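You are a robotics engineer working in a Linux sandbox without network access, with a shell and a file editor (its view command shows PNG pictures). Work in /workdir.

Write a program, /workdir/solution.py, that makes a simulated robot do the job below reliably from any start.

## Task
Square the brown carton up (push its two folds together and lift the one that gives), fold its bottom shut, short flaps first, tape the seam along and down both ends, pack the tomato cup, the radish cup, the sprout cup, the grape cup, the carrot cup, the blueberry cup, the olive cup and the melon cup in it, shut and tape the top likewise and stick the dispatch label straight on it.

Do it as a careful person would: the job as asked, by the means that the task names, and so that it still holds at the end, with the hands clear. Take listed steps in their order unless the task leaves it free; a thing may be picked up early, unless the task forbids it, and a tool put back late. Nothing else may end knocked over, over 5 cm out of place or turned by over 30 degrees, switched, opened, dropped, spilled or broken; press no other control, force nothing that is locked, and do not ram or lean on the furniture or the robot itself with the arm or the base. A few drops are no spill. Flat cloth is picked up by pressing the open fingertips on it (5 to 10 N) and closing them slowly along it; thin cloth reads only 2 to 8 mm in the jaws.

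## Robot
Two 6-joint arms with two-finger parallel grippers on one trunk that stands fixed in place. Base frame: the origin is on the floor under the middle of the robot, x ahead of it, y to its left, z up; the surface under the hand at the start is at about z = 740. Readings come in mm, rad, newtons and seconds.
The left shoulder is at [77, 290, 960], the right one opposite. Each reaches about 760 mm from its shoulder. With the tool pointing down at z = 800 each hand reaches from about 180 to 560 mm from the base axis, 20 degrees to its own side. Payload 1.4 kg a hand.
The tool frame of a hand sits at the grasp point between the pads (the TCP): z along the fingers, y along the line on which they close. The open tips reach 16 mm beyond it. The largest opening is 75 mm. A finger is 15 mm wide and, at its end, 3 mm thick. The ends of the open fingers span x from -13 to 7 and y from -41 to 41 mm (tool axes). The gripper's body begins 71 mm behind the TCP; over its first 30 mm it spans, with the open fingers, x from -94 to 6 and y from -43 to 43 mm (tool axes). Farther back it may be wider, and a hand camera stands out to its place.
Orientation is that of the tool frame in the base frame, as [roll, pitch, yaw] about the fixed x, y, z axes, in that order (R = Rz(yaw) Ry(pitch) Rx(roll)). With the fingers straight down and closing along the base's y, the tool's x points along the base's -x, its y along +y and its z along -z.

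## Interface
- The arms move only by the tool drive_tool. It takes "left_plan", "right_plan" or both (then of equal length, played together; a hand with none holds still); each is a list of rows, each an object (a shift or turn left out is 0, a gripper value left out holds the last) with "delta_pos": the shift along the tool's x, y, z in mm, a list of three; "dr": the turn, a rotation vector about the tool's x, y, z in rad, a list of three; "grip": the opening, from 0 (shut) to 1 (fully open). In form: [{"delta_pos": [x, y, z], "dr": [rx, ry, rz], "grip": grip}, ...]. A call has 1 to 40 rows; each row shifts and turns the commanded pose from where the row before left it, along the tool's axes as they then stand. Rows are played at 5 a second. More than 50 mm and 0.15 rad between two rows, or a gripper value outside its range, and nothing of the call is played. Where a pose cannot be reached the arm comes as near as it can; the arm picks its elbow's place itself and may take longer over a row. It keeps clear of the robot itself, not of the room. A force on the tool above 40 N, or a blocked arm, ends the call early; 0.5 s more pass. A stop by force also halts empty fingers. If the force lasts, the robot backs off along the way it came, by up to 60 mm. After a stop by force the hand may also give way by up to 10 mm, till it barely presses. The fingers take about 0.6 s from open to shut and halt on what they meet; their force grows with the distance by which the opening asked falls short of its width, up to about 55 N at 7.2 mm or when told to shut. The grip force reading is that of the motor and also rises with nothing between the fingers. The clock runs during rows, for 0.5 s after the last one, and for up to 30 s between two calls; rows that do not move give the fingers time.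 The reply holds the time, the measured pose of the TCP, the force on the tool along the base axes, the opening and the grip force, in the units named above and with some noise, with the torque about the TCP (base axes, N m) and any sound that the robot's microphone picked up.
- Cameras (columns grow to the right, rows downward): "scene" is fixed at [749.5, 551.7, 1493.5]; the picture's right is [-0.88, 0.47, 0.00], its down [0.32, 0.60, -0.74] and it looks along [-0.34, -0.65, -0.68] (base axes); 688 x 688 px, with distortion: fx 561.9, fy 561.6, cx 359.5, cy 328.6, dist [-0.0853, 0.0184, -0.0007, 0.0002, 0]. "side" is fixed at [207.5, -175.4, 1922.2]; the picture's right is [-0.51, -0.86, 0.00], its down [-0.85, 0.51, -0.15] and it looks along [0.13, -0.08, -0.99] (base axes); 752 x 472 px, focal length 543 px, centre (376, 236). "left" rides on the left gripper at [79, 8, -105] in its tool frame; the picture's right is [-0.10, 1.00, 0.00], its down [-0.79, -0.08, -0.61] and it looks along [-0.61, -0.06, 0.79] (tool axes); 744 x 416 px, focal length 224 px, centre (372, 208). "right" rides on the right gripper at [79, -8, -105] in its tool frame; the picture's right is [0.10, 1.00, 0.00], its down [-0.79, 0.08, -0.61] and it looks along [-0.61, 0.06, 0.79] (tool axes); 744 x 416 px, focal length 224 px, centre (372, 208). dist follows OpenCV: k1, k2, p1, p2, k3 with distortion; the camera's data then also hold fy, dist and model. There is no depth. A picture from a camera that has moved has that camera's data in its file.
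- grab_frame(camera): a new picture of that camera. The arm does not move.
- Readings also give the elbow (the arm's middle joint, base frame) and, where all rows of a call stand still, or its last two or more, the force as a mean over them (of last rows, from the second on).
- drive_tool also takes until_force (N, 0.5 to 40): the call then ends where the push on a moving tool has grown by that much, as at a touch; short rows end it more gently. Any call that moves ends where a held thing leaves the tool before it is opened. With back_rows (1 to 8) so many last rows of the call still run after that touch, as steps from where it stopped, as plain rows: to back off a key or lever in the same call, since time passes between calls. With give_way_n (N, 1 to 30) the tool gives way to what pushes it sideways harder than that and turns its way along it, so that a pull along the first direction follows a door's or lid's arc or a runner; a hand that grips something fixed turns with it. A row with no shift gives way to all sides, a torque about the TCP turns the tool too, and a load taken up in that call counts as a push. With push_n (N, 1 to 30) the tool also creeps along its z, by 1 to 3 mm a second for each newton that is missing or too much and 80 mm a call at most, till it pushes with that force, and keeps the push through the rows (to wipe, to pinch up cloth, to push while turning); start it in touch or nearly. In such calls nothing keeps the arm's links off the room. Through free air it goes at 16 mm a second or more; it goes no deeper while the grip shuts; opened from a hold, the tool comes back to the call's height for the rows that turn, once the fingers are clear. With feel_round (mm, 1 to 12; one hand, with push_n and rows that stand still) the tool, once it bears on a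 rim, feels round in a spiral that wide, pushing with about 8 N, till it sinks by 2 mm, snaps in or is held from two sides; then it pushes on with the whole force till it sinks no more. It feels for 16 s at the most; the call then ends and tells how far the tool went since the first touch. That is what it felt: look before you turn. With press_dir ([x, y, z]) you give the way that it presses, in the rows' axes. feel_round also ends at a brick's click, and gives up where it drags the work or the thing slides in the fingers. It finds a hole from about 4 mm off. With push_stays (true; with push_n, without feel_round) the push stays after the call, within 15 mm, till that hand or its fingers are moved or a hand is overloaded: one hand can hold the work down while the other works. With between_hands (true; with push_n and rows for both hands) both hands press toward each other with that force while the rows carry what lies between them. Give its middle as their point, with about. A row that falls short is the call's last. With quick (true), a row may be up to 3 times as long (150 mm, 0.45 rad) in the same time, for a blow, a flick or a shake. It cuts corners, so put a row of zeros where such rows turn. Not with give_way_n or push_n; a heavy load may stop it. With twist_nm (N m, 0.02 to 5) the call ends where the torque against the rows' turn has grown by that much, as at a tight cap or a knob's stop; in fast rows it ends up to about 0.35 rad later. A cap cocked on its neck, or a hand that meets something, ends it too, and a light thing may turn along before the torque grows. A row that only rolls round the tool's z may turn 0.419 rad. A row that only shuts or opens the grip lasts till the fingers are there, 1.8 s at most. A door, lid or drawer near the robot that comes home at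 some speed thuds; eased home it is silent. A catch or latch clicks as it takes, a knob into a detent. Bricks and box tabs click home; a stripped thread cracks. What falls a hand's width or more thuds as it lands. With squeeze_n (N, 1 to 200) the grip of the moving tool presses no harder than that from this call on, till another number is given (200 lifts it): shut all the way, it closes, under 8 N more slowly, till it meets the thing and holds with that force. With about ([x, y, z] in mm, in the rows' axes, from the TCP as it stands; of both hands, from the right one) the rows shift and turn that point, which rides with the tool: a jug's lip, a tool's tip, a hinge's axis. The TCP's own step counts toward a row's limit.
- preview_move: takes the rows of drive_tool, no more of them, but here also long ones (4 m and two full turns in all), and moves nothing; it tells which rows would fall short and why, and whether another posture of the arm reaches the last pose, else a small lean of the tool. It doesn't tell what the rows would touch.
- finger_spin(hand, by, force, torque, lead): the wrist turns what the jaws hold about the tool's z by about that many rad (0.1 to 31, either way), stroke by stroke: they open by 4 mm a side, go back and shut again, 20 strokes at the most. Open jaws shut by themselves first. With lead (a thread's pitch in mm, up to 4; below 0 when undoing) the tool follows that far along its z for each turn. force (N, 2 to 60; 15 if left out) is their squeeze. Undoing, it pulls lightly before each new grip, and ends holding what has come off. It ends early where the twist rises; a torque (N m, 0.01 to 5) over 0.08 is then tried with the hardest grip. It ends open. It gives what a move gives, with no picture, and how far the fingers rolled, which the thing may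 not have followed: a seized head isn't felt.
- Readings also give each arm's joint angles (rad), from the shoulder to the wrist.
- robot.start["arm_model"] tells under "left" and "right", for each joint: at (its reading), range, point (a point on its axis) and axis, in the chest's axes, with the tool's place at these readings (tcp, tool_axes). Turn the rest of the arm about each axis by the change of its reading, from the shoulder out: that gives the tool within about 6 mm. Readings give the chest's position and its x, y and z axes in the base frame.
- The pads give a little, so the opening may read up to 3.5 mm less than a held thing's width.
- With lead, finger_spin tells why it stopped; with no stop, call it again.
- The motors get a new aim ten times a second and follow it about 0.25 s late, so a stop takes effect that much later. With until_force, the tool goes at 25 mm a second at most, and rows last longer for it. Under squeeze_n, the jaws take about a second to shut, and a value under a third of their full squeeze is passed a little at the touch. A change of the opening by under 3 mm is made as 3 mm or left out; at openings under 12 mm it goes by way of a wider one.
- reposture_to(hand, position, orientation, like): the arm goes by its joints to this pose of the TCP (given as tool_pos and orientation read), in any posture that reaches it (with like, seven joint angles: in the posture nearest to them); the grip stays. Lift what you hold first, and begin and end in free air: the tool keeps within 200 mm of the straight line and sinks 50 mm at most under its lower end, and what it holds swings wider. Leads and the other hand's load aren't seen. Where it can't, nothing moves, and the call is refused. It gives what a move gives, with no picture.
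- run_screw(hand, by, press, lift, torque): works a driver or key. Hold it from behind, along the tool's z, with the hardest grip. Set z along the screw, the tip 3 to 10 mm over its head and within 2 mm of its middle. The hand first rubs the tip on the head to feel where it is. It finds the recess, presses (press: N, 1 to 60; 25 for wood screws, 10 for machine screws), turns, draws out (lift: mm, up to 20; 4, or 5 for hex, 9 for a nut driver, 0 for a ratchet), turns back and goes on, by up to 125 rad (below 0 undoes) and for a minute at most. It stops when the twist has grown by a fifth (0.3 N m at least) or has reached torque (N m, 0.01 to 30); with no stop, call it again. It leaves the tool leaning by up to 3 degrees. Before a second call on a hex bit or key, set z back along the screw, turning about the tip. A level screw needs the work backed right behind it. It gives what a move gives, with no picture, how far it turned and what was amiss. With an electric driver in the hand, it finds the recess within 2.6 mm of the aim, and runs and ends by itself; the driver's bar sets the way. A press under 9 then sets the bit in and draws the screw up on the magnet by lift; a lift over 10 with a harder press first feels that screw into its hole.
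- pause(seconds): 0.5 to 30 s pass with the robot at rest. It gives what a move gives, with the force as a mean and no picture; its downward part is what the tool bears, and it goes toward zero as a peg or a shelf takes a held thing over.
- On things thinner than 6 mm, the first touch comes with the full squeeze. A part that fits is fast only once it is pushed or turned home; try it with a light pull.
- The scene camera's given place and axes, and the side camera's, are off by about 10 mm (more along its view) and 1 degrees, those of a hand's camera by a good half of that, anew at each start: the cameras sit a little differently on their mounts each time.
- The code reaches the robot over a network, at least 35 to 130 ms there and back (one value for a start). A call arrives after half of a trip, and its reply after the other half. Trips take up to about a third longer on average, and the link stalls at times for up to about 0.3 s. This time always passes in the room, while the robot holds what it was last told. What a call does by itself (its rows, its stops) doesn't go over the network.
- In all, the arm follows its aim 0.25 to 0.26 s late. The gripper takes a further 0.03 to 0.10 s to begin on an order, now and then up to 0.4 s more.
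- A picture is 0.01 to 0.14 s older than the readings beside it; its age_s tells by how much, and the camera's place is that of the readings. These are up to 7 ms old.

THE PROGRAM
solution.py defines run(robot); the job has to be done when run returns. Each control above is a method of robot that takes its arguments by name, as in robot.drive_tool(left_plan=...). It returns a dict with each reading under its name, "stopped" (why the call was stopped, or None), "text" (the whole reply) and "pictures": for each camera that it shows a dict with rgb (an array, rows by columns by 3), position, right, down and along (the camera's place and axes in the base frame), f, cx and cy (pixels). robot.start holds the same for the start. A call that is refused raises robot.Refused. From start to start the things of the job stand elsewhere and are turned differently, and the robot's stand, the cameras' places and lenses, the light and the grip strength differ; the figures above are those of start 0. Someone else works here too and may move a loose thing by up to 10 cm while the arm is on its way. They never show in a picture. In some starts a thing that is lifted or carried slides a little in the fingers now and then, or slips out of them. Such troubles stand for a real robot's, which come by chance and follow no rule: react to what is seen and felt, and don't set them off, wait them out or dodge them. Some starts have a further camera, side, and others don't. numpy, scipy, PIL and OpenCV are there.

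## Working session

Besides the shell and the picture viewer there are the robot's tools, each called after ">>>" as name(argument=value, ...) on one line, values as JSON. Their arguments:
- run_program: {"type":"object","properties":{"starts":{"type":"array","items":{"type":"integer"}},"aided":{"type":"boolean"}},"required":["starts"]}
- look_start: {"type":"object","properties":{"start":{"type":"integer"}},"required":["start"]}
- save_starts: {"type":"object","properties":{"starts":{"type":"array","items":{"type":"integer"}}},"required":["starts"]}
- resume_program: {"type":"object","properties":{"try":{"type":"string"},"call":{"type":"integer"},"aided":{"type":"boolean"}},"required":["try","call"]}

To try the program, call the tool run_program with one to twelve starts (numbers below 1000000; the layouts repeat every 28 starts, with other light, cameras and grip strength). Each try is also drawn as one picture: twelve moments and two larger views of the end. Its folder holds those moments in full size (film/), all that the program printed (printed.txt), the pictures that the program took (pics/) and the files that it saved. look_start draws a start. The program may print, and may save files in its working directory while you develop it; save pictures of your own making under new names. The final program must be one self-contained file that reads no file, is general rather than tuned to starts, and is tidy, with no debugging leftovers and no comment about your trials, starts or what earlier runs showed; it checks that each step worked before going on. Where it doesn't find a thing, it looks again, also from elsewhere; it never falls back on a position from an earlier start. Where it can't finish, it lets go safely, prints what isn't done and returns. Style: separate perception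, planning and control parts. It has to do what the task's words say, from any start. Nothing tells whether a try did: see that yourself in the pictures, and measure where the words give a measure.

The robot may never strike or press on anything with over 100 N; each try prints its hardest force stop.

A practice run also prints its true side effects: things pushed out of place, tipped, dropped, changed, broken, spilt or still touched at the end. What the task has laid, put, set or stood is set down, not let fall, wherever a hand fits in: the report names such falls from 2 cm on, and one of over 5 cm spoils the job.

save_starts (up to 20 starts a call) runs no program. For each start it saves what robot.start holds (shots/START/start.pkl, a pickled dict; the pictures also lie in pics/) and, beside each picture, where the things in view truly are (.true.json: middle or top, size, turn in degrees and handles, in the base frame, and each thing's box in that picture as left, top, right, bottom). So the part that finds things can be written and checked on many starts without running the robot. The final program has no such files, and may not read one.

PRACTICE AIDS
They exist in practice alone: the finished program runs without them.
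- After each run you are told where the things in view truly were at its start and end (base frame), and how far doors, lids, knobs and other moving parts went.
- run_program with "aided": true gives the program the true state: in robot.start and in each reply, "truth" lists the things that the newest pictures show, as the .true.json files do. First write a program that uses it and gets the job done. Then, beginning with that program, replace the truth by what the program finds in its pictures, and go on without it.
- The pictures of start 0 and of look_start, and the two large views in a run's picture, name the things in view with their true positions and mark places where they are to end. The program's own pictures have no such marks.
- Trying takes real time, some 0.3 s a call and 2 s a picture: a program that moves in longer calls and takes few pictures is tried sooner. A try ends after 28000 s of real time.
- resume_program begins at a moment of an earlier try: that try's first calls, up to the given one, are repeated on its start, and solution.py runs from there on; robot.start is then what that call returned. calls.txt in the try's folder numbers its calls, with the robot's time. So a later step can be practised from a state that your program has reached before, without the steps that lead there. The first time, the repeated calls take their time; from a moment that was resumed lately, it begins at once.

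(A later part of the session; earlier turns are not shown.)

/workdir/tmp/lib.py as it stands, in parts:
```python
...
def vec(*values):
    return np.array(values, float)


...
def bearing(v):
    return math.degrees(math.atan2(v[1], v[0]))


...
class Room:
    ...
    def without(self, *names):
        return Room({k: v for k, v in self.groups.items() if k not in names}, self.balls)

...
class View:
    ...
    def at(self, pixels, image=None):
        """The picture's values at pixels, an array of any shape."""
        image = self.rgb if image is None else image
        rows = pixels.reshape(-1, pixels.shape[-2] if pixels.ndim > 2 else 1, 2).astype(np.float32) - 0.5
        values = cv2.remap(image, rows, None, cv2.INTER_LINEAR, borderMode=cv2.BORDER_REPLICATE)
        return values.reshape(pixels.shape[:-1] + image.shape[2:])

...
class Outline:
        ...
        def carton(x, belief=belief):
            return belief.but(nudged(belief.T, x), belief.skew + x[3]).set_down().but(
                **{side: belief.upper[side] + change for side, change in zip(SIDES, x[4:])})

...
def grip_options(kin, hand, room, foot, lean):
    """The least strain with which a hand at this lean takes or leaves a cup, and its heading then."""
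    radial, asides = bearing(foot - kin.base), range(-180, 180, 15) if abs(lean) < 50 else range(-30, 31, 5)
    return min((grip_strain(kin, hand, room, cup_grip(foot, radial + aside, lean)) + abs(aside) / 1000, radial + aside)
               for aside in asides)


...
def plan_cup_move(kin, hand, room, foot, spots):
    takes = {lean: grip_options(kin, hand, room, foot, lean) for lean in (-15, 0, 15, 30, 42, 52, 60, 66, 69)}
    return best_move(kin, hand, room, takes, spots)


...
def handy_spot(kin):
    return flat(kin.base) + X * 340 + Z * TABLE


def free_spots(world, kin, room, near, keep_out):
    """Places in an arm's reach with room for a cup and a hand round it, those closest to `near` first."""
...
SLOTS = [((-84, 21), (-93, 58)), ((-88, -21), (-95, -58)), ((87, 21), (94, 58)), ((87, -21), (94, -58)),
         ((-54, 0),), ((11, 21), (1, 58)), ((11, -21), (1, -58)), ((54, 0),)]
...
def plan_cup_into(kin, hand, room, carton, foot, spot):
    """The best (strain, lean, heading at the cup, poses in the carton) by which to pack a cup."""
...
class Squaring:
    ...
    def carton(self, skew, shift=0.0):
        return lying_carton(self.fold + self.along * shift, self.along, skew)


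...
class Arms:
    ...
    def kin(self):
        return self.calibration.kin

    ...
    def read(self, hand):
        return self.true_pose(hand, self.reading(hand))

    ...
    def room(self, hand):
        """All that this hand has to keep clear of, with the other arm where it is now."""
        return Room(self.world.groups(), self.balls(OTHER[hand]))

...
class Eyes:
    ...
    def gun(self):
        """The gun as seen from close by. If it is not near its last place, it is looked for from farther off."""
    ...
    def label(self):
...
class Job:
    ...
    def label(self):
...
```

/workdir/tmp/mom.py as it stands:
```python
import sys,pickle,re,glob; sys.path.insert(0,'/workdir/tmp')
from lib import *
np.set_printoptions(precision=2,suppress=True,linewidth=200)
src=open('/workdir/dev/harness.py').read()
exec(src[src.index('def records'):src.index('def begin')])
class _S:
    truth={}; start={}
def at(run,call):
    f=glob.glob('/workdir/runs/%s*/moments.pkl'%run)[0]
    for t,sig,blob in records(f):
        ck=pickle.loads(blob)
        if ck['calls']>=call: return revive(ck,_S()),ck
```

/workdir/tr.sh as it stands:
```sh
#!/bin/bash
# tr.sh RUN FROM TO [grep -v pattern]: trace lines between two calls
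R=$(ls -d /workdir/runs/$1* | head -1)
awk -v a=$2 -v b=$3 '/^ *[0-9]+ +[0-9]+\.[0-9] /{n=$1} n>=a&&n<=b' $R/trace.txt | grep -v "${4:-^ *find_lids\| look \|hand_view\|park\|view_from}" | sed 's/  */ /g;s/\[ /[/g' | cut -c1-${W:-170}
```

```bash
cd /workdir && cat src/72_handling.py
```

```text
# =============================================== control: cups and the tape gun

class Handling:
    """Takes, carries and sets down the cups and the tape gun."""

    def __init__(self, arms, eyes):
        self.arms, self.eyes, self.world = arms, eyes, arms.world
        self.gun_grip = self.lean = None

    def hand_for(self, name):
        hand = min(HANDS, key=lambda hand: norm(flat(self.world.cups[name] - self.arms.kin[hand].base)) - 70 * SIDE[hand])
        self.arms.park(OTHER[hand])
        return hand

    def find(self, hand, name):
        """Where a cup stands. One that has fallen over is stood up first, if need be after its neighbours have made room."""
        for _ in range(7):
            foot = self.eyes.cup(hand, name)
            if foot is not None:
                return foot
            self.eyes.fallen_cup(hand, name)
            if not any(self.right_cup(hand, cup) if cup in self.world.fallen else self.give_room(cup, name)
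                       for cup in [name, *self.eyes.neighbours(hand, name)]):
                break
        raise Trouble("there is no way to stand the %s cup up" % name)

    def give_room(self, name, other):
        """Moves a standing cup away from another. False if it cannot be, or need not."""
        balls = np.append(self.world.cups[other] + Z * 30, 110)[None]
        return name in cups_among(self.world, balls) and self.shift_cup(name, self.world.cups[name], balls)

    def hover(self, hand, grip):
        self.arms.travel(hand, over(grip, 70), grip=FULL_OPENING)
        self.arms.move(hand, over(grip, 38))
        self.arms.settle(hand, over(grip, 38))

    def lift_cup(self, hand, name, C, grip, lean):
        """From where the hand hovers. False if the fingers have not met the lid."""
        arms = self.arms
        arms.move(hand, shifted(arms.aim[hand], grip[:3, 3] - over(grip, 38)[:3, 3]), step=15)
        arms.grip(hand, 0, 2, squeeze_n=12)
        if not 44 < arms.opening(hand) < 58:
            arms.grip(hand, FULL_OPENING, 2)
            arms.move(hand, over(grip, 70))
            return False
        self.world.taken(name)
        self.lean, arms.load[hand] = lean, cup_load(name, inv(C) @ grip)
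        arms.move(hand, over(grip, 80), step=20)
        return True

    def take_cup(self, hand, name, head, lean):
        """False if the cup is no longer where it was seen, or has not come with the hand."""
        foot = self.world.cups[name]
        grip = cup_grip(foot, head, lean)
        self.hover(hand, grip)
        if not self.eyes.still_there(hand, name):
            self.arms.move(hand, over(grip, 70))
            if self.eyes.cup(hand, name) is None or norm(self.world.cups[name] - foot) > 5:
                return False
            self.hover(hand, grip)
        return self.lift_cup(hand, name, pose(None, foot), grip, lean)

    def leave_cup(self, hand, name, C, grip):
        arms = self.arms
        arms.travel(hand, over(grip, 80))
        arms.move(hand, over(grip, 15), shifted(grip, -Z), step=15)
        arms.let_go(hand, FULL_OPENING)
        self.world.left(name, C)
        arms.move(hand, over(grip, 70), step=20)

    def stand_cup(self, hand, name, foot, head):
        self.leave_cup(hand, name, pose(None, foot), cup_grip(foot, head, self.lean))

    def right_cup(self, hand, name):
        """Stands a lying cup up or, where the hand cannot do that, lays it so that it can. False if there is no way."""
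        kin, room, C = self.arms.kin[hand], self.arms.room(hand).without(name), self.world.fallen[name]
        spots = free_spots(self.world, kin, room, handy_spot(kin), np.zeros((0, 4)))
        righting = best_move(kin, hand, room, righting_grips(kin, hand, room, C), spots)
        value, *plan = righting if righting[0] < 1.1 else plan_lying_move(kin, hand, room, C, spots)
        if value > 1.3:
            return False
        grip = side_grip(C, plan[0])
        self.hover(hand, grip)
        if self.lift_cup(hand, name, C, grip, plan[0]):
            if righting[0] < 1.1:
                self.stand_cup(hand, name, *plan[2:])
            else:
                self.leave_cup(hand, name, plan[1], side_grip(plan[1], plan[0]))
        return True

    def shift_cup(self, name, near, keep_out):
        """Stands a cup on a free spot of the table, close to `near` and clear of the given balls. False if there is no way."""
        arms, world, hand = self.arms, self.world, self.hand_for(name)
        for _ in range(4):
            foot = self.find(hand, name)
            room = arms.room(hand).without(name)
            value, *plan = plan_cup_move(arms.kin[hand], hand, room, foot, free_spots(world, arms.kin[hand], room, near, keep_out))
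            if value > 1.3:
                break
            lean, head, spot, last = plan
            if self.take_cup(hand, name, head, lean):
                self.stand_cup(hand, name, spot, last)
                return True
        return False

    def reach_into_carton(self, hand, poses, **options):
        """Finds out on the first of the poses how far the hand is off, and makes up for it on the others."""
        arms = self.arms
        arms.move(hand, poses[0], step=15)
        arms.settle(hand, poses[0], np.zeros(3), within=1.0)
        bias = arms.aim[hand][:3, 3] - poses[0][:3, 3]
        arms.move(hand, *[shifted(T, bias) for T in poses[1:]], **options)

    def lower_into_carton(self, hand, name, slot, way):
        arms, world = self.arms, self.world
        arms.travel(hand, way[0])
        self.reach_into_carton(hand, [*way[1:3], shifted(way[3], -Z * 2)], step=10)
        arms.let_go(hand, RELEASE)
        world.cups[name] = flat(apply(way[3], vec(-6, 0, 2))) + on_floor(world.carton, slot[0]) * Z
        world.packed.append(name)
        arms.move(hand, shifted(arms.aim[hand], Z * 38), step=15)
        arms.move(hand, way[1], step=15, grip=0)
        if len(slot) > 1:
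            if nudging_hand(slot[1]) != hand:
                arms.move(hand, way[0])
            self.nudge(name, slot[1])

    def nudge(self, name, spot):
        """Slides a cup that stands in the carton to a spot by the wall."""
        arms, world, hand = self.arms, self.world, nudging_hand(spot)
        goal = on_floor(world.carton, spot)
        poses = plan_nudge(arms.kin[hand], hand, Room(world.groups()).without(name), world.cups[name], goal)
        if gap(arms.aim[hand], poses[0])[0] > 110:
            arms.park(OTHER[hand])
            arms.travel(hand, shifted(poses[0], Z * 110), grip=0)
        self.reach_into_carton(hand, poses, step=7)
        world.cups[name] = goal
        arms.move(hand, shifted(arms.aim[hand], Z * 40))

    def pack(self, name, slot):
        """Stands a cup in a slot of the carton, if need be by way of a handier spot on the table."""
        arms, world, relays = self.arms, self.world, 0
        for _ in range(7):
            hand = self.hand_for(name)
            foot = self.find(hand, name)
            kin, room = arms.kin[hand], arms.room(hand).without(name)
            value, lean, head, way = plan_cup_into(kin, hand, room, world.carton, foot, vec(*slot[0]))
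            if relays < 2 and grip_options(kin, hand, room, foot, lean)[0] > 0.8:
                if self.shift_cup(name, handy_spot(kin) - X * 40 * relays, np.zeros((0, 4))):
                    relays += 1
                elif not any(self.give_room(cup, name) for cup in self.eyes.neighbours(hand, name)):
                    relays = 2
            elif value < 1.5 and self.take_cup(hand, name, head, lean):
                return self.lower_into_carton(hand, name, slot, way)
        raise Trouble("there is no way to pack the %s cup" % name)

    def clear(self, balls):
        """Stands fallen cups up, and moves those that stand among the balls out of the way."""
        for name in list(self.world.fallen):
            self.find(self.hand_for(name), name)
        for name in cups_among(self.world, balls):
            self.shift_cup(name, self.world.cups[name], balls)

    def put_aside(self, hand, gun_rest):
        """Sets down the cup or the gun that a hand holds."""
        arms, load = self.arms, self.arms.load[hand]
        if load.name == "tape gun":
            arms.move(hand, shifted(arms.read(hand), Z * 40), step=10)
            self.leave_gun(gun_rest, self.gun_grip)
        elif load.name in LID_COLOURS:
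            room = arms.room(hand)
            spots = free_spots(self.world, arms.kin[hand], room, arms.read(hand)[:3, 3], np.zeros((0, 4)))
            _, head, k = min((*grip_options(arms.kin[hand], hand, room, spot, self.lean), k) for k, spot in enumerate(spots))
            self.stand_cup(hand, load.name, spots[k], head)

    def lift_gun(self, grip, sure):
        """False if the gun is no longer seen where it was, or the fingers have not met its handle."""
        arms, hand = self.arms, "right"
        T = self.world.gun @ grip
        arms.travel(hand, shifted(T, Z * 110), grip=52)
        arms.move(hand, shifted(T, Z * 45))
        arms.settle(hand, shifted(T, Z * 45))
        seen = find_gun([arms.look(hand)], self.world.gun)
        if sure if seen is None else gap(seen, self.world.gun)[0] < 14:
            arms.move(hand, shifted(arms.aim[hand], -Z * 45), step=15)
            arms.grip(hand, 0, 2, squeeze_n=200)
            if 17 < arms.opening(hand) < 34:
                self.world.taken("tape gun")
                self.gun_grip, arms.load[hand] = grip, gun_load(grip)
                self.eyes.hub = hub_mask(arms.look(hand))
            else:
                arms.let_go(hand, 52)
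        arms.move(hand, shifted(T, Z * 90), step=15)
        return arms.load[hand] is not NO_LOAD

    def take_gun(self, *grips, goal=None):
        """Takes the gun by the handiest of the grips, with a view to where it is to go. Gives that grip."""
        for attempt in range(7):
            before = self.world.gun
            places = [G for G in (self.eyes.gun(), goal) if G is not None]
            kin, room, sure = self.arms.kin["right"], self.arms.room("right").without("gun"), attempt and gap(before, places[0])[0] < 8
            grip = min(grips, key=lambda grip: max(0.5, *(gun_strain(kin, room, G @ grip) for G in places)))
            try:
                if places[0][2, 2] < 0.5:
                    _, grip, tipping = plan_gun_roll(kin, self.world, room, places[0])
                    if self.lift_gun(grip, sure):
                        self.leave_gun(tipping, grip)
                elif self.lift_gun(grip, sure):
                    return grip
            except Slip as slip:
                print("Trouble:", slip)
        raise Trouble("the tape gun does not stay in the fingers")

    def leave_gun(self, G, grip):
        arms, hand, T = self.arms, "right", G @ grip
        arms.travel(hand, shifted(T, Z * 90), pace=0.6)
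        arms.move(hand, shifted(T, Z * 15), T, step=15)
        arms.let_go(hand, 52)
        self.world.left("tape gun", G)
        arms.move(hand, backed(T, 70), shifted(backed(T, 70), Z * 40))
```

```bash
cd /workdir && cat src/52_grips.py
```

```text
# ============================================== planning: cups and the tape gun

LID_SKIRT = 55.0


def cup_grip(foot, head, lean):
    """The pads on the lid of an upright cup. A hand that leans far takes it with its very ends."""
    height, depth = LID_SKIRT + np.interp(lean, [60, 69], [0, 5]), np.interp(abs(lean), [35, 65], [2, 9])
    return tool_at(foot + Z * height, down(foot, head, lean)[:3, :3], vec(-6, 0, depth))


def side_grip(C, lean):
    """The pads on the lid of a lying cup, such that the hand has this lean once the cup stands."""
    return C @ cup_grip(np.zeros(3), 0 if lean > 0 else 180, lean)


def over(grip, height):
    """A pose on the way to a grip: from above, and for a hand that reaches far out also from behind."""
    return shifted(grip, height * (Z - flat(grip[:3, 2]) * np.interp(-grip[2, 2], [0.4, 0.65], [0.6, 0])))


def grip_strain(kin, hand, room, grip):
    if kin.slack(grip) <= 0:
        return 9.0
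    return max(strain(kin, T, room, hand_balls(hand, FULL_OPENING), want=18)[0] for T in (grip, over(grip, 70)))


def grip_options(kin, hand, room, foot, lean):
    """The least strain with which a hand at this lean takes or leaves a cup, and its heading then."""
    radial, asides = bearing(foot - kin.base), range(-180, 180, 15) if abs(lean) < 50 else range(-30, 31, 5)
    return min((grip_strain(kin, hand, room, cup_grip(foot, radial + aside, lean)) + abs(aside) / 1000, radial + aside)
               for aside in asides)


def best_move(kin, hand, room, takes, spots):
    """Given ways (strain, heading) to take a cup, by lean: the best (strain, lean, heading, spot, heading there) by
    which to stand it on one of the spots."""
    plans = []
    for lean, (value, head) in takes.items():
        for rank, spot in enumerate(spots if value < 1 else []):
            there, last = grip_options(kin, hand, room, spot, lean)
            plans.append((max(value, there) + abs(lean) / 250 + rank / 40, lean, head, spot, last))
            if there < 0.3:
                break
    return min(plans, key=lambda plan: plan[0], default=(9.0,))


def plan_cup_move(kin, hand, room, foot, spots):
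    takes = {lean: grip_options(kin, hand, room, foot, lean) for lean in (-15, 0, 15, 30, 42, 52, 60, 66, 69)}
    return best_move(kin, hand, room, takes, spots)


def righting_grips(kin, hand, room, C):
    return {lean: (grip_strain(kin, hand, room, side_grip(C, lean)), None) for lean in (-45, -38, 42, 50, 58, 66)}


def plan_lying_move(kin, hand, room, C, spots):
    """The best (strain, lean, new frame) by which to lay a cup that cannot be stood up where it lies so that it can."""
    takes = {lean: grip_strain(kin, hand, room, side_grip(C, lean)) for size in range(40, 141, 10) for lean in (size, -size)}
    goals = [(min(value for value, _ in righting_grips(kin, hand, room, G).values()) + rank / 40, G)
             for rank, spot in enumerate(spots[:8]) for way in range(0, 360, 30) for G in [lying_cup(spot, way)]]
    plans = [(max(value, takes[lean], grip_strain(kin, hand, room, side_grip(G, lean))) + abs(abs(lean) - 90) / 200, lean, G)
             for value, G in sorted(goals, key=lambda goal: goal[0])[:25] for lean in takes if takes[lean] < 1]
    return min(plans, key=lambda plan: plan[0], default=(9.0,))


def cups_among(world, balls):
    return [name for name, foot in world.cups.items() if Room({name: [cup_shape(foot)]}).clearance(balls) < 12]


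def handy_spot(kin):
    return flat(kin.base) + X * 340 + Z * TABLE


def free_spots(world, kin, room, near, keep_out):
    """Places in an arm's reach with room for a cup and a hand round it, those closest to `near` first."""
    grid = plane_grid((150, -750), (800, 650), 25.0, TABLE).reshape(-1, 3)
    balls = np.column_stack([grid + Z * 30, np.full(len(grid), CUP_RADIUS)])
    gaps = room.without("table").gaps(balls).min(0)
    if len(keep_out):
        apart = np.linalg.norm(balls[:, None, :3] - keep_out[None, :, :3], axis=2) - keep_out[:, 3] - CUP_RADIUS
        gaps = np.minimum(gaps, apart.min(1) + 10)
    reach = np.linalg.norm((grid - kin.base)[:, :2], axis=1)
    costs = np.linalg.norm(grid - near, axis=1) - 2 * np.minimum(gaps, 70) + 1.5 * np.maximum(reach - 420, 0)
    spots = []
    for k in np.argsort(costs):
        if gaps[k] > 32 and reach[k] < 700 and world.overhang(grid[k]) < -60 and all(norm(grid[k] - p) > 45 for p in spots):
            spots.append(grid[k])
    return spots[:30]


SLOTS = [((-84, 21), (-93, 58)), ((-88, -21), (-95, -58)), ((87, 21), (94, 58)), ((87, -21), (94, -58)),
         ((-54, 0),), ((11, 21), (1, 58)), ((11, -21), (1, -58)), ((54, 0),)]
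FLOOR, RELEASE = -42.0, 61.0


def on_floor(carton, spot):
    """The floor lies lower between the short flaps."""
    return apply(carton.T, [*spot, FLOOR - (BOARD if abs(spot[0]) < HALF_LENGTH - FLAP else 0)])


def plan_packing(kin, hand, room, carton, spot, lean):
    """How a hand at this lean stands a cup near a spot in the carton: the strain, and its poses from above the flaps down."""
    fingers, things = close_hand(hand, RELEASE), room.without("table")

    def way_in(p):
        foot = on_floor(carton, spot + p[1:])
        inward, outward = flat(carton.T[:3, 3] - foot), cross(foot - kin.base, Z)
        grip = cup_grip(np.zeros(3), bearing(carton.T[:3, 0] * SIDE[hand]) + p[0], lean)
        return [pose(turn(outward, tilt), foot + Z * up + inward * share) @ grip
                for up, tilt, share in ((190, 18, 0.2), (76, 4, 0.08), (36, 0, 0), (0, 0, 0))]

    def trouble(p):
        way, cup = way_in(p), np.append(on_floor(carton, spot + p[1:]) + Z * 50, CUP_RADIUS)
        value = max(*[strain(kin, T, room, fingers, want=9)[0] for T in way[1::2]], 1 - kin.slack(way[0]) / 0.25,
                    1 - things.gaps(cup[None]).min() / 9)
        return value + abs(p[0]) / 150 + norm(p[1:]) / 30

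    p, value = minimise(trouble, [(aside, 0, 0) for aside in range(-24, 25, 8)], (4, 1.5, 1.5), rounds=10)
    return value, way_in(p)


def plan_cup_into(kin, hand, room, carton, foot, spot):
    """The best (strain, lean, heading at the cup, poses in the carton) by which to pack a cup."""
    middle, plans = np.interp(spot[0] * SIDE[hand], [-85, -50, 10, 50, 88], [-27, -16, 6, 31, 45]), []
    for lean in middle + vec(-3, 0, 4):
        value, head = grip_options(kin, hand, room, foot, lean)
        there, way = plan_packing(kin, hand, room, carton, spot, lean)
        plans.append((max(value, there) + 0.1 * min(value, there) + abs(lean) / 400, lean, head, way))
    return min(plans, key=lambda plan: plan[0])


def nudging_hand(spot):
    """Only the right hand gets into the corners at the left end."""
    return "right" if spot[0] < -60 else "left"


def plan_nudge(kin, hand, room, start, goal):
    """The poses by which the backs of the shut fingers slide a cup from beside the carton's middle to its wall, where
    open fingers do not fit. The more they roll toward the cup, the lower they meet it."""
    push, fingers, palm = unit(goal - start), close_hand(hand, 0), hand_balls(hand, 0)[len(FINGERS):]
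    across = cross(push, Z)
    head = bearing(across * np.sign(across @ (start - kin.base)))

    def behind_cup(p, foot, up, roll):
        R = turn(across, roll) @ down(foot, head + p[0], p[1])[:3, :3]
        return tool_at(foot - push * CUP_RADIUS + Z * (LID_SKIRT + up), R, vec(-12, 8 * np.sign(R[:, 1] @ push), 2))

    def poses(p):
        keys = (start - 4 * push, 38, p[2]), (start - 3 * push, 3, p[2]), ((start + goal) / 2, -6, p[2:].mean()), (goal + 6 * push, -8, p[3])
        return [behind_cup(p, *key) for key in (*keys, (goal - 16 * push, 45, p[2]))]

    def trouble(p):
        way = poses(p)
        crowded = [strain(kin, T, room, fingers, want=9)[0] for T in way[1:4]] + [strain(kin, T, room, palm, want=20)[0] for T in way]
        return max(*crowded, 0.4) + abs(p[0]) / 50 + (abs(p[2] - 5) + abs(p[3] - 16)) / 100

    return poses(minimise(trouble, [(0, lean, 4, roll) for lean in (5, 40) for roll in (6, 14)], (3, 4, 2, 3), rounds=12)[0])


CARRY_GRIP = pose(axes_zy(-Z, Y), [15, 0, 0])
TAPING_GRIP = pose(axes_zy(-Z, -Y), [40, 0, 0])


def gun_strain(kin, room, grip):
    return max(strain(kin, shifted(grip, Z * up), room, hand_balls("right", 52), want=12)[0] for up in (0, 110))


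def plan_gun_roll(kin, world, room, G):
    """How to roll a gun from its rim onto its plate: the strain, the grip, and the pose in which to let it go."""
    fingers, things, head = hand_balls("right", 52), room.without("table"), Room({"head": gun_shapes(G)[1:]})

    def grip_at(p):
        return inv(G) @ down(apply(G, X * 10), bearing(G[:3, 0]) + 180 * p[4], p[3])

    def tipping(p):
        T = blend(lying_gun(vec(*p[:2], 0), p[2], True), lying_gun(vec(*p[:2], 0), p[2]), 0.65)
        return shifted(T, Z * (TABLE + 3 - min(map(lowest, gun_shapes(T)))))

    def trouble(p):
        grip, T, lying = grip_at(p), tipping(p), lying_gun(vec(*p[:2], 0), p[2])
        hands = [T @ grip, backed(T @ grip, 70), G @ grip, shifted(G @ grip, Z * 110)]
        values = [strain(kin, hand, room, fingers, want=16)[0] for hand in hands]
        values += [1 + world.overhang(apply(lying, GUN_BALLS[:, :3])) / 50, gun_strain(kin, room, lying @ CARRY_GRIP),
                   1 - min(things.clearance(placed(way, GUN_BALLS)) for way in (T, lying)) / 60,
                   1 - min(head.clearance(placed(shifted(G @ grip, Z * up), fingers)) for up in (0, 40, 80)) / 20]
        return max(0.2, *values) + 0.3 * np.mean(np.maximum(values, 0)) + abs(p[3]) / 300

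    seeds = [(*(kin.base + heading(aside) * far)[:2], way, lean, flip)
             for aside in (-50, -30, -10) for far in (330, 410) for way in range(0, 360, 30) for lean in (-20, 20) for flip in (0, 1)]
    p, value = minimise(trouble, seeds, (30, 30, 12, 10, 0), rounds=20)
    return value, grip_at(p), tipping(p)


def gun_space(G):
    """Balls round the lying gun and the hand that takes it, with room to spare."""
    balls = [placed(G, GUN_BALLS)] + [placed(G @ grip, hand_balls("right", 52)) for grip in (CARRY_GRIP, TAPING_GRIP)]
    return np.vstack(balls) + vec(0, 0, 0, 10)


def plan_gun_rest(kin, world, keep_out):
    """A place for the lying gun where the hand can leave it and take it again the other way round. Cups can give way."""
    room = Room(world.groups()).without("gun", *world.cups)
    things, cups = room.without("table").plus(work=keep_out), Room({"cups": list(map(cup_shape, world.cups.values()))})

    def gun_at_rest(p):
        return pose(turn(Z, p[2]), [p[0], p[1], TABLE + GUN_HEIGHT])

    def trouble(p):
        G = gun_at_rest(p)
        values = [gun_strain(kin, room, G @ grip) for grip in (CARRY_GRIP, TAPING_GRIP)]
        values += [1 - things.clearance(placed(G, GUN_BALLS)) / 30,
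                   1 + world.overhang(apply(G, [[40, 0, 0], [128, 26, 0], [200, -10, 0]])) / 40]
        return max(0.2, *values) + 0.2 * ramp(cups.clearance(gun_space(G)), 14, -10) + norm(p[:2] - home[:2]) / 3000

    home = world.gun[:3, 3]
    seeds = [(home[0] + x, home[1] + y, bearing(home + vec(x, y, 0) - kin.base) + yaw)
             for x in (-110, -40, 30, 100) for y in (-270, -200, -130, -60, 10) for yaw in (-110, -80, 80, 100)]
    return gun_at_rest(minimise(trouble, seeds, (30, 30, 12), rounds=24)[0])
```

```bash
cd /workdir && cat src/80_job.py src/90_run.py
```

```text
# ================================================================= the job

class Job:
    """The steps, each with its check."""

    def __init__(self, robot):
        self.world = World()
        self.arms = Arms(robot, self.world)
        self.eyes = Eyes(self.arms)
        self.handling, self.folding = Handling(self.arms, self.eyes), Folding(self.arms, self.eyes)
        self.taping, self.labelling = Taping(self.arms, self.eyes), Labelling(self.arms, self.eyes)
        self.site = self.gun_home = self.gun_rest = None

    def steps(self):
        return [("find the things", self.survey), ("lay the tape gun ready", self.ready_gun),
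                ("square the carton up", self.square_up), ("stand it up", self.stand_up),
                ("shut and tape its bottom", self.seal_bottom), ("turn it over", self.turn_over),
                ("pack the cups", self.pack), ("shut and tape its top", self.seal_top),
                ("put the tape gun back", self.gun_back), ("stick the label on", self.label)]

    def free_hands(self):
        """Sets down what the hands hold, and takes them off the work."""
        arms = self.arms
        for hand in 2 * HANDS:
            if arms.load[hand].name in (None, "carton", "label"):
                with contextlib.suppress(Trouble):
                    arms.withdraw(hand)
        for hand in 3 * HANDS:
            with contextlib.suppress(Trouble):
                self.handling.put_aside(hand, self.gun_rest)
        if any(load.name for load in arms.load.values()):
            raise Trouble("there is no place to set down what the hands hold")

    def insist(self, action, done, failure, tries=3.0):
        """Does an action till a check finds it done. A slip counts as less than a failed try."""
        while tries > 0:
            tries -= 1
            try:
                action()
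            except Trouble as trouble:
                print("Trouble:", trouble)
                tries += 0.7 * isinstance(trouble, Slip)
                self.free_hands()
            if done():
                return
        raise Trouble(failure)

    def survey(self):
        self.eyes.survey()
        self.site = plan_site(self.world)
        if max(norm(flat(self.site[:3, 3] - self.arms.kin[hand].base)) for hand in HANDS) > 580:
            raise Trouble("no part of the table is in reach of both hands")

    def make_room(self):
        world = self.world
        shapes, hands = work_space(self.arms.kin, world.carton, self.site)
        balls = np.vstack([hands, filling(shapes), gun_space(self.gun_rest)])
        self.insist(lambda: self.handling.clear(balls), lambda: not world.fallen and not cups_among(world, balls),
                    "the cups cannot be moved out of the way")

    def gun_lies_at(self, G):
        far, angle = gap(self.world.gun, G)
        return far < 15 and angle < 0.14

    def move_gun(self, G):
        def there():
            self.eyes.gun()
            return self.gun_lies_at(G)

        self.insist(lambda: self.handling.leave_gun(G, self.handling.take_gun(CARRY_GRIP, TAPING_GRIP, goal=G)), there,
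                    "the tape gun does not get to its place")

    def ready_gun(self):
        self.gun_home = self.eyes.gun()
        self.gun_rest = plan_gun_rest(self.arms.kin["right"], self.world, work_space(self.arms.kin, self.world.carton, self.site)[0])
        self.make_room()
        self.move_gun(self.gun_rest)

    def square_up(self):
        eyes, world = self.eyes, self.world

        def skew():
            plan = Squaring(world.carton, self.site)
            return eyes.carton(*HANDS, or_else=[plan.carton(other) for other in (2, 45, 88)]).skew

        def handy():
            far, angle = gap(eyes.carton(*HANDS).T, handy_place(world.carton, self.site).T)
            return far < 18 and angle < 0.08

        def pop():
            self.make_room()
            if not handy():
                self.insist(lambda: self.folding.fetch(plan_fetch(self.arms.kin, world.carton, self.site)), handy,
                            "the flat carton does not slide")
            self.folding.pop(Squaring(world.carton, self.site))

        self.insist(pop, lambda: skew() > 20, "the carton does not open")
        self.insist(lambda: self.folding.bend_past_square(Squaring(world.carton, self.site)), lambda: skew() > 78,
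                    "the carton does not stay square")

    def tip_carton(self, action, after):
        """Has an action turn the carton onto another of its sides."""
        def tipped():
            self.eyes.carton(*HANDS, or_else=[before, after])
            if max(after.lower.values()) > 80:
                self.eyes.side_by_tape(before, after)
            return self.world.carton.T[:3, 2] @ after.T[:3, 2] > 0.9

        before = self.world.carton
        self.insist(action, tipped, "the carton does not turn as it should", tries=4)

    def stand_carton(self, goal):
        self.tip_carton(lambda: self.folding.stand_up(goal), self.world.carton.but(goal).set_down())
        self.shove(self.folding.slide, goal, 40, 12)

    def stand_up(self):
        self.stand_carton(shifted(self.site, -X * 10) @ pose(turn(Z, -5)))

    def turn_over(self):
        def lay_down():
            self.shove(self.folding.steer, self.site, 25, 8)
            self.folding.lay_down(goal, next(forces))

        goal, forces = self.site @ pose(turn(X, -90), Y * 40), itertools.chain((6, 8), itertools.repeat(10))
        self.tip_carton(lay_down, self.world.carton.but(goal).set_down().turned_over())
        self.stand_carton(packing_site(self.site))

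    def bent(self, hands, least, **failed):
        """Whether the upper flaps are bent by the least angles asked. They are as believed, or else near `failed`."""
        flaps = self.eyes.carton(*hands, or_else=[self.world.carton.but(**failed)]).upper
        return all(flaps[side] > angle for side, angle in least.items())

    def tape(self, site, whole):
        def lay():
            self.shove(self.folding.steer, site, 22, 7)
            if not self.gun_lies_at(self.gun_rest):
                self.move_gun(self.gun_rest)
            self.arms.park("right")
            if min(self.world.carton.upper.values()) > 80:
                self.folding.hold_again()
            else:
                self.folding.shut_long_flaps()
            if not self.bent(["right"], dict(near=80, far=80), far=55):
                raise Trouble("the long flaps are not shut")
            self.handling.take_gun(TAPING_GRIP)
            self.taping.lay_strip(whole)
            self.handling.leave_gun(self.gun_rest, TAPING_GRIP)

        self.insist(lay, lambda: self.bent(HANDS, dict(near=80, far=80), near=55, far=55) and self.eyes.taped(),
                    "the tape is not along the seam and down the end")

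    def shove(self, move, goal, far, angle):
        """Has the standing carton moved over the table, unless it is near enough to the goal."""
        def there():
            on_the_way = [before.but(blend(before.T, goal, s)).set_down() for s in (0, 0.25, 0.5, 0.75)]
            return lies_near(self.eyes.carton(*HANDS, or_else=on_the_way).T, goal, far, angle)

        before = self.world.carton
        if not lies_near(before.T, goal, far, angle):
            self.insist(lambda: move(goal), there, "the carton does not move over the table", tries=4)

    def seal(self, site):
        """Folds the long flaps over the short ones, and tapes the seam from both ends: only the right end can be
        taped with the carton held, so the carton is turned round in between."""
        self.tape(site, True)
        self.world.carton = self.world.carton.turned_round()
        self.shove(self.folding.steer, site @ pose(turn(Z, 64)), 30, 15)
        self.shove(self.folding.steer, site, 18, 5)
        self.tape(site, False)

    def crease_short_flaps(self, angle, least):
        def crease():
            if next(tries) and min(self.world.carton.upper[side] for side in HANDS) < 15:
                self.folding.spread_long_flaps()
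                self.eyes.carton(*HANDS)
            self.folding.crease_short_flaps(angle)

        tries, half = itertools.count(), dict.fromkeys(HANDS, least / 2)
        self.insist(crease, lambda: self.bent(HANDS, dict.fromkeys(HANDS, least), **half), "the short flaps do not stay bent")

    def seal_bottom(self):
        self.crease_short_flaps(148, 82)
        self.seal(self.site)

    def pack(self):
        world = self.world

        def in_place(name, spot):
            self.arms.park("right")
            return norm(flat(self.eyes.packed_cup(name) - on_floor(world.carton, spot))) < 18

        for hand in HANDS:
            self.arms.park(hand)
        self.eyes.inside(0)
        for name, slot in zip(LID_COLOURS, SLOTS):
            self.insist(lambda: self.handling.pack(name, slot), lambda: name in world.packed, "the %s cup is not packed" % name)
            if not in_place(name, slot[-1]) and len(slot) > 1:
                self.insist(lambda: self.handling.nudge(name, slot[-1]), lambda: in_place(name, slot[-1]),
                            "the %s cup leaves no room for the others" % name)

    def seal_top(self):
        goal = shifted(self.site, X * 20) @ pose(turn(Z, 2))

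        def lock():
            self.shove(self.folding.steer, goal, 25, 8)
            self.folding.lock_short_flaps()
            self.folding.crease_far_flap()

        for name in self.world.packed:
            self.world.taken(name)
        self.shove(self.folding.slide, goal, 20, 6)
        self.crease_short_flaps(100, 50)
        self.insist(lock, lambda: self.bent(HANDS, dict(left=78, right=78, far=35), left=65, right=65, far=15),
                    "the short flaps do not stay under the far one")
        self.seal(goal)

    def label(self):
        arms, world = self.arms, self.world

        def stick():
            spot = label_spot(world.carton)
            arms.park("left")
            L = self.eyes.label()
            slant, first, last = plan_label(arms.kin["right"], arms.room("right"), L, spot)
            self.labelling.take(L, slant, first)
            self.labelling.lay(spot, slant, last)
            arms.park("right")
            self.labelling.rub_down(spot)

        def straight():
            self.eyes.carton("left")
            L = self.eyes.stuck_label()
            return L is not None and gap(L, label_spot(world.carton))[1] < math.radians(8)

        self.insist(stick, straight, "the label is not straight on the carton")
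        arms.park("left")

    def gun_back(self):
        self.move_gun(self.gun_home)


def run(robot):
    job = Job(robot)
    steps = job.steps()
    try:
        while steps:
            steps[0][1]()
            steps.pop(0)
    except Exception as trouble:
        print("Stopped: %s. Not done: %s." % (trouble, ", ".join(name for name, _ in steps)))
            job.free_hands()
    for hand in HANDS:
            job.arms.park(hand)
```

```bash
cd /workdir && W=150 ./tr.sh 132_start330 545 595 | head -70; tail -20 runs/132_start330/printed.txt
```

```text
545 1104.3 lower_into_car:2641 L[412 82 841] e[2 -3 -4] a1 F[5 -4 -2] o61.1 
546 1105.7 lower_into_car:2642 L[407 80 884] e[1 -3 -2] a1 F[1 0 0] o41.9 
 fit_carton 0.95 at [404. 29. 793.] yaw -95 pitch 0 roll 0 skew 88 up [1, 3, 1, 3] low [93, 92, 89, 88]
 true at [402. 29. 790.] yaw -95 pitch 0 roll 0 skew 88 up [0, 1, 1, 1] low [93, 92, 89, 88]
 Traceback (most recent call last):
 File "solution.py", line 3636, in steps
 try: getattr(job, name)()
 ~~~~~~~~~~~~~~~~~~^^
 File "solution.py", line 3314, in pack
 self.insist(lambda: self.handling.pack(name, slot), lambda: name in world.packed, "the %s cup is not packed" % name)
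 ~~~~~~~~~~~^^^^^^^^^^^^^^^^^^^^^^^^^^^^^^^^^^^^^^^^^^^^^^^^^^^^^^^^^^^^^^^^^^^^^^^^^^^^^^^^^^^^^^^^^^^^^^^^^^^^^^^^^
 File "solution.py", line 3164, in insist
 raise Trouble(failure)
<run_path>.Trouble: the blueberry cup is not packed

[survey 59] [ready_gun 79] 132 272.1 lean_on:2805      stopped in row 3 (right hand): the force on the tool passed 
Trouble: stopped in row 3 (right hand): the force on the tool passed its limit at 49 N (the readings are from after the stop)
[square_up 139] [stand_up 153] [seal_bottom 330] [turn_over 359] Trouble: there is no way to pack the blueberry cup
Trouble: there is no way to pack the blueberry cup
Trouble: there is no way to pack the blueberry cup
FAILED in pack call 592 the blueberry cup is not packed
```

```bash
cd /workdir && cat src/*.py > tmp/lib.py && cat > tmp/q1.py <<'EOF'
exec(open('/workdir/tmp/mom.py').read())
job,ck=at('132_start330',547)
print(ck['calls'])
w=job.world; arms=job.arms
for n,c in w.cups.items(): print(n,c, n in w.packed)
print('gun',w.gun[:3,3], bearing(w.gun[:3,0]), 'label', None if w.label is None else w.label[:3,3])
print('carton',w.carton.T[:3,3],bearing(w.carton.T[:3,0]), w.carton.upper)
name='blueberry'; slot=SLOTS[5]
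hand='left'; kin=arms.kin[hand]; room=arms.room(hand).without(name); foot=w.cups[name]
value,lean,head,way=plan_cup_into(kin,hand,room,w.carton,foot,vec(*slot[0]))
print(value,lean,head, grip_options(kin,hand,room,foot,lean))
for l in (-15,0,15,30,42,52,60,66,69): print(l,grip_options(kin,hand,room,foot,l))
sp=free_spots(w,kin,room,handy_spot(kin),np.zeros((0,4)))
print([tuple(np.round(s[:2])) for s in sp[:12]])
print(plan_cup_move(kin,hand,room,foot,sp))
print(w.outline if hasattr(w,'outline') else [k for k in vars(w)])
EOF
python3 tmp/q1.py; ls runs/132_start330/; W=150 ./tr.sh 132_start330 546 592 | head -5; sed -n 540,595p runs/132_start330/calls.txt | cut -c1-100 | awk '{print $1,$2,$3,$4,$5}' | tr '\n' ';'
```

```text
547
blueberry [494.14 287.46 740.  ] False
melon [524.46 441.8  740.  ] False
olive [411.57 362.42 740.  ] False
tomato [467.51 113.77 751.28] True
radish [360.45 129.3  751.28] True
sprout [451.28 -66.43 751.28] True
grape [344.1  -56.88 751.28] True
carrot [408.65  79.59 751.28] True
gun [ 338.53 -510.01  769.  ] 39.96144767325746 label [ 586.8 -496.7  815. ]
carton [403.8   29.86 793.28] -95.17080794486368 {'left': np.float64(0.5435718623962713), 'right': np.float64(2.964671746423339), 'near': np.float64(1.5792574964029007), 'far': np.float64(3.020105828161618)}
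0.13709235307379025 3.625 -1.6717665642814277 (0.0, -1.6717665642814277)
-15 (0.09, -91.67176656428143)
0 (0.06, -61.67176656428143)
15 (0.0, -1.6717665642814277)
30 (0.0, -1.6717665642814277)
42 (0.0, -1.6717665642814277)
52 (0.0, -1.6717665642814277)
60 (0.036319308902746684, 23.328233435718573)
66 (0.6084692076134262, -1.6717665642814277)
69 (0.9169825629863718, -1.6717665642814277)
[(np.float64(400.0), np.float64(250.0)), (np.float64(325.0), np.float64(275.0)), (np.float64(450.0), np.float64(250.0)), (np.float64(500.0), np.float64(275.0)), (np.float64(325.0), np.float64(325.0)), (np.float64(325.0), np.float64(450.0)), (np.float64(325.0), np.float64(375.0)), (np.float64(375.0), np.float64(475.0)), (np.float64(500.0), np.float64(325.0)), (np.float64(500.0), np.float64(225.0)), (np.float64(325.0), np.float64(500.0)), (np.float64(425.0), np.float64(475.0))]
(0.06, 0, -61.67176656428143, array([400., 250., 740.]), -8.388284459448691)
['cups', 'carton', 'gun', 'label', 'leaflet', 'table', 'packed', 'fallen']
calls.txt
ck_139_square_up.pkl
ck_153_stand_up.pkl
ck_330_seal_bottom.pkl
ck_359_turn_over.pkl
ck_59_survey.pkl
ck_79_ready_gun.pkl
film
film.png
looks.pkl
moments.pkl
pics
printed.txt
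solution.py
trace.txt
546 1105.7 lower_into_car:2642 L[407 80 884] e[1 -3 -2] a1 F[1 0 0] o41.9 
 fit_carton 0.95 at [404. 29. 793.] yaw -95 pitch 0 roll 0 skew 88 up [1, 3, 1, 3] low [93, 92, 89, 88]
 true at [402. 29. 790.] yaw -95 pitch 0 roll 0 skew 88 up [0, 1, 1, 1] low [93, 92, 89, 88]
 Traceback (most recent call last):
 File "solution.py", line 3636, in steps
540 1098.6 s drive_tool ;541 1099.3 s drive_tool ;542 1101.5 s drive_tool ;543 1102.2 s drive_tool ;544 1103.2 s drive_tool ;545 1104.3 s drive_tool ;546 1105.7 s drive_tool ;547 1112.7 s drive_tool ;548 1112.7 s grab_frame ;549 1112.8 s grab_frame ;550 1112.8 s grab_frame ;551 1115.7 s drive_tool ;552 1115.7 s grab_frame ;553 1117.6 s drive_tool ;554 1117.7 s grab_frame ;555 1119.5 s drive_tool ;556 1119.5 s grab_frame ;557 1121.3 s drive_tool ;558 1121.4 s grab_frame ;559 1123.2 s drive_tool ;560 1123.2 s grab_frame ;561 1125.0 s drive_tool ;562 1125.1 s grab_frame ;563 1126.9 s drive_tool ;564 1126.9 s grab_frame ;565 1128.8 s drive_tool ;566 1128.8 s grab_frame ;567 1130.7 s drive_tool ;568 1130.7 s grab_frame ;569 1132.5 s drive_tool ;570 1132.6 s grab_frame ;571 1134.5 s drive_tool ;572 1134.5 s grab_frame ;573 1136.4 s drive_tool ;574 1136.4 s grab_frame ;575 1138.3 s drive_tool ;576 1138.3 s grab_frame ;577 1140.2 s drive_tool ;578 1140.2 s grab_frame ;579 1142.1 s drive_tool ;580 1142.1 s grab_frame ;581 1143.9 s drive_tool ;582 1143.9 s grab_frame ;583 1145.8 s drive_tool ;584 1145.8 s grab_frame ;585 1147.7 s drive_tool ;586 1147.7 s grab_frame ;587 1149.5 s drive_tool ;588 1149.5 s grab_frame ;589 1151.3 s drive_tool ;590 1151.4 s grab_frame ;591 1153.1 s drive_tool ;592 1153.1 s grab_frame ;
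```

```bash
cd /workdir && cat src/70_eyes.py
```

```text
# ======================================================== control: looking

UNSEEN = [box(pose(None, [880, 0, 860]), [260, 900, 150])]
OVERVIEWS = {"left": [(430, 250), (520, 0), (330, 480), (680, 300)], "right": [(430, -450), (520, -150), (330, -650), (620, -500)]}


class Eyes:
    """Takes the cameras to where they see a thing, and keeps the world up to date."""

    def __init__(self, arms):
        self.arms, self.world, self.views, self.hub = arms, arms.world, [], None

    def fixed_views(self):
        return [view for view in map(self.arms.look, ("scene", "side")) if view]

    def hand_view(self, hand, points, eye):
        arms = self.arms
        for seed in (1, 2):
            try:
                arms.travel(hand, plan_view(arms.kin[hand], hand, arms.room(hand), arms.tool_balls(hand), points, eye,
                                            arms.joints(hand), seed))
                break
            except Slip:
                raise
            except Trouble:
                continue
        return arms.look(hand)

    def view_from(self, hand, points, way, distance):
        """A picture from a direction whose y counts toward the hand's own side."""
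        return self.hand_view(hand, points, np.mean(points, axis=0) + unit(vec(*way) * vec(1, SIDE[hand], 1)) * distance)

    def overview(self, hand, spot):
        self.arms.park(OTHER[hand])
        return self.view_from(hand, [vec(*spot, TABLE) + heading(way) * 130 for way in range(0, 360, 90)], (-0.25, 0.1, 1), 400)

    def calibrate(self):
        """Each hand looks at the lids in many postures."""
        arms, calibration = self.arms, self.arms.calibration
        for hand in HANDS:
            arms.park(OTHER[hand])
            done = []
            for count, main in ((3, True), (6, True), (3, False)):
                self.world.cups = {name: p - Z * CUP_HEIGHT for name, p in calibration.lids.items()}
                lids = np.array(list(calibration.lids.values()))
                grouped = np.linalg.norm(lids - np.median(lids, axis=0), axis=1) < 450
                lids = lids[grouped if main else ~grouped & (lids[:, 1] * SIDE[hand] > 0)]
                stops = len(lids) and plan_survey(arms.kin[hand], hand, arms.room(hand), arms.tool_balls(hand), lids, count, done, len(done))
                while stops:
                    done.append(stops.pop(int(np.argmin(np.linalg.norm(np.array(stops) - arms.joints(hand), axis=1)))))
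                    with contextlib.suppress(Trouble):
                        arms.travel(hand, arms.kin[hand].forward(done[-1]))
                    calibration.add(arms.look(hand))
                calibration.solve()
                arms.recalibrated()

    def take_stock(self):
        """Finds the things in all pictures so far. Gives the names of those that are missing."""
        world, calibration = self.world, self.arms.calibration
        calibration.refine()
        self.arms.recalibrated()
        views = calibration.views
        world.cups = {name: p - Z * CUP_HEIGHT for name, p in calibration.lids.items()}
        world.carton, world.gun = find_flat_carton(views), find_gun(views)
        if world.carton is not None:
            world.table = find_table(views, world.carton)
            world.label, world.leaflet = find_label(views, world.table), find_leaflet(views, world.table) or UNSEEN
        things = {"carton": world.carton, "tape gun": world.gun, "label": world.label}
        return [name for name in things if things[name] is None] + [name + " cup" for name in LID_COLOURS if name not in world.cups]

    def survey(self):
        arms, calibration = self.arms, self.arms.calibration
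        self.world.leaflet = UNSEEN
        for hand in HANDS:
            arms.park(hand)
        for view in self.fixed_views():
            calibration.add(view)
        for hand in HANDS:
            for spot in OVERVIEWS[hand][:2]:
                calibration.add(self.overview(hand, spot))
        if len(calibration.lids) < 3:
            raise Trouble("the cups are not to be seen")
        self.calibrate()
        if self.take_stock():
            for hand in HANDS:
                for spot in OVERVIEWS[hand][2:]:
                    calibration.add(self.overview(hand, spot))
            missing = self.take_stock()
            if missing:
                raise Trouble("not found: " + ", ".join(missing))

    def note_cups(self, view, *names):
        """Takes from a picture the places of the named cups on the table, and of others that have been moved."""
        world, found = self.world, find_lids(view)
        unseen = [foot for name, foot in world.cups.items() if name not in found and name not in world.fallen]
        found = {name: lid for name, lid in found.items() if all(norm(flat(lid - foot)) > 20 for foot in unseen)}
        for name, lid in found.items():
            standing = name in world.cups and name not in world.packed and name not in world.fallen
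            if name in names or (standing and norm(flat(lid - world.cups[name])) > 4 * view.doubt):
                world.cups[name] = lid - Z * CUP_HEIGHT
        return found

    def fit(self, views, or_else=()):
        """Takes the carton from pictures; it may be as believed, or as one of the others. False if it is neither."""
        beliefs = [self.world.carton, *or_else]
        carton, share = fit_carton(views, *beliefs)
        for far, count, swings, least in ((60, 6, (0,), 0.75), (90, 4, (-35, 35), 0.6), (130, 10, (0,), 0.6), (210, 14, (0,), 0.6)):
            if share < least:
                aside = [belief.but(nudged(belief.T, [*heading(way)[:2] * far, swing]))
                         for belief in beliefs for way in np.arange(count) * 360 / count for swing in swings]
                carton, share = fit_carton(views, carton, *aside)
        if share > 0.6:
            self.world.carton = carton
        return share > 0.6

    def carton(self, *hands, or_else=()):
        """Looks at the carton with the fixed cameras and those of the named hands, if need be from a second place."""
        points = corners(self.world.carton.shapes())[::5]
        for way in ((-0.3, 0.55, 0.78), (-0.45, 0.3, 0.85)):
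            self.views = [self.view_from(hand, points, way, 400) for hand in hands] + self.fixed_views()
            for view in self.views:
                self.note_cups(view)
            if self.fit(self.views, or_else):
                return self.world.carton
        raise Trouble("the carton is not as it should be")

    def side_by_tape(self, *cartons):
        """Shut at one opening, the carton has the same outline on any side. So its tape tells which of the given
        ways the carton, just seen, is turned."""
        seen = self.world.carton
        others = [fit_carton(self.views, carton.in_place_of(seen))[0] for carton in cartons if carton.T[:3, 2] @ seen.T[:3, 2] < 0.5]
        self.world.carton = max([seen, *others], key=lambda carton: tape_fit(self.views, carton) + 0.2 * (carton is seen))

    def taped(self):
        """Whether the carton, just seen, has tape along its seam and down its right wall."""
        carton = self.world.carton
        wall = self.view_from("right", apply(carton.T, [[HALF_LENGTH, 0, 0], [HALF_LENGTH, 0, HALF_HEIGHT]]), (-0.3, 0.8, 0.5), 230)
        return not (tape_cover([*self.views, wall], carton) < [0.85, 0.6]).any()

    def gun(self):
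        """The gun as seen from close by. If it is not near its last place, it is looked for from farther off."""
        looks, misses = (((-0.25, 0, 1), 290), ((-0.3, 0.4, 0.85), 380), ((-0.1, -0.2, 1), 450)), 0
        for _ in range(6):
            G = self.world.gun
            view = self.view_from("right", apply(G, [[-60, 0, 0], [130, 65, 20], [165, 0, 20]]), *looks[min(misses, 2)])
            found = find_gun([view] + (self.fixed_views() if misses else []), G if misses < 2 else None)
            if found is not None:
                self.world.gun = found
                if gap(found, G)[0] < (15 if misses else 120):
                    return found
            misses = misses + 1 if found is None else 0
            if misses > 2:
                break
        raise Trouble("the tape gun is not to be seen")

    def gun_has_slid(self):
        """Whether the gun sits otherwise in the fingers than when they took it."""
        hub = hub_mask(self.arms.look("right"))
        return (hub & self.hub).sum() < 0.6 * (hub | self.hub).sum()

    def label(self):
        L = self.world.label
        for back, up in ((70, 200), (40, 300)):
            view = self.hand_view("right", corners(feeder_shapes(L)), L[:3, 3] - L[:3, 1] * back + Z * up)
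            found = find_label([view], self.world.table, L)
            if found is not None:
                self.world.label = found
                return found
        raise Trouble("the label is not on its feeder")

    def stuck_label(self):
        spot = label_spot(self.world.carton)
        return find_stuck_label([self.view_from("left", corners([box(spot, [60, 80, 0])]), (-0.25, 0.3, 1), 260)], spot)

    def cup(self, hand, name):
        """Where a cup stands on the table, or None if it is not seen standing near its last place. It is looked at
        steeply, as from aside the lid of a lying cup can pass for that of a standing one."""
        world, misses = self.world, 0
        for _ in range(4):
            lid = world.cups[name] + Z * CUP_HEIGHT
            back = unit(flat(self.arms.kin[hand].base - lid))
            eye = lid + (back * 60 + cross(back, Z) * 60 + Z * 330 if misses else back * 130 + Z * 250)
            if name not in self.note_cups(self.hand_view(hand, [lid + heading(way) * 40 for way in (0, 120, 240)], eye), name):
                misses += 1
            elif norm(flat(world.cups[name] - lid)) < 30:
                world.fallen.pop(name, None)
                return world.cups[name]
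            if misses == 2:
                break
        return None

    def still_there(self, hand, name):
        """Whether a hand that hovers over a cup sees it where it was."""
        foot, view = self.world.cups[name], self.arms.look(hand)
        self.note_cups(view)
        lid = locate_lid(view, name, foot + Z * CUP_HEIGHT, 12)
        return lid is not None and norm(flat(lid - foot)) < 8 and norm(self.world.cups[name] - foot) < 5

    def fallen_cup(self, hand, name):
        """The frame of a cup that lies near its last place. Once found, it is looked at from close by."""
        def seen(way, distance, reach):
            place = self.world.cups[name]
            view = self.view_from(hand, [place + heading(side) * max(60, reach / 2) for side in range(0, 360, 90)], way, distance)
            C = find_lying_cup(view, name, place, reach)
            if C is not None:
                self.world.left(name, C)
            return C is not None

        for way, distance, reach in (((-0.25, 0.1, 1), 340, 160), ((-0.1, 0.3, 1), 400, 260), ((-0.3, -0.2, 1), 440, 360)):
            if seen(way, distance, reach) and seen(way, 270, 40):
                return self.world.fallen[name]
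        raise Trouble("the %s cup is not to be seen" % name)

    def neighbours(self, hand, name):
        """The cups round one that has fallen, nearest first. It may have hit them, so each is looked at."""
        world = self.world

        def apart(other):
            return norm(world.cups[other] - world.cups[name])

        near = [other for other in world.cups if other != name and other not in world.packed and apart(other) < 190]
        for other in near:
            if self.cup(hand, other) is None:
                self.fallen_cup(hand, other)
        return sorted(near, key=apart)

    def inside(self, aside):
        """The left hand looks into the carton from above."""
        world, T = self.world, self.world.carton.T
        rim = apply(T, [[x, y, 60] for x in (-110, 110) for y in (-70, 70)])
        view = self.hand_view("left", rim, apply(T, [aside, 0, FLOOR + 400]))
        self.fit([view] + self.fixed_views())
        return view

    def packed_cup(self, name):
        """Where a cup stands in the carton. The places of the others are noted too."""
        world = self.world
        for aside, reach in ((0, 30), (-60, 55), (60, 80)):
            view = self.inside(aside)
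            lids = {cup: locate_lid(view, cup, world.cups[cup] + Z * CUP_HEIGHT, reach if cup == name else 30) for cup in world.packed}
            world.cups.update({cup: lid - Z * CUP_HEIGHT for cup, lid in lids.items() if lid is not None})
            if lids[name] is not None:
                return world.cups[name]
        raise Trouble("the %s cup does not stand in the carton" % name)
```

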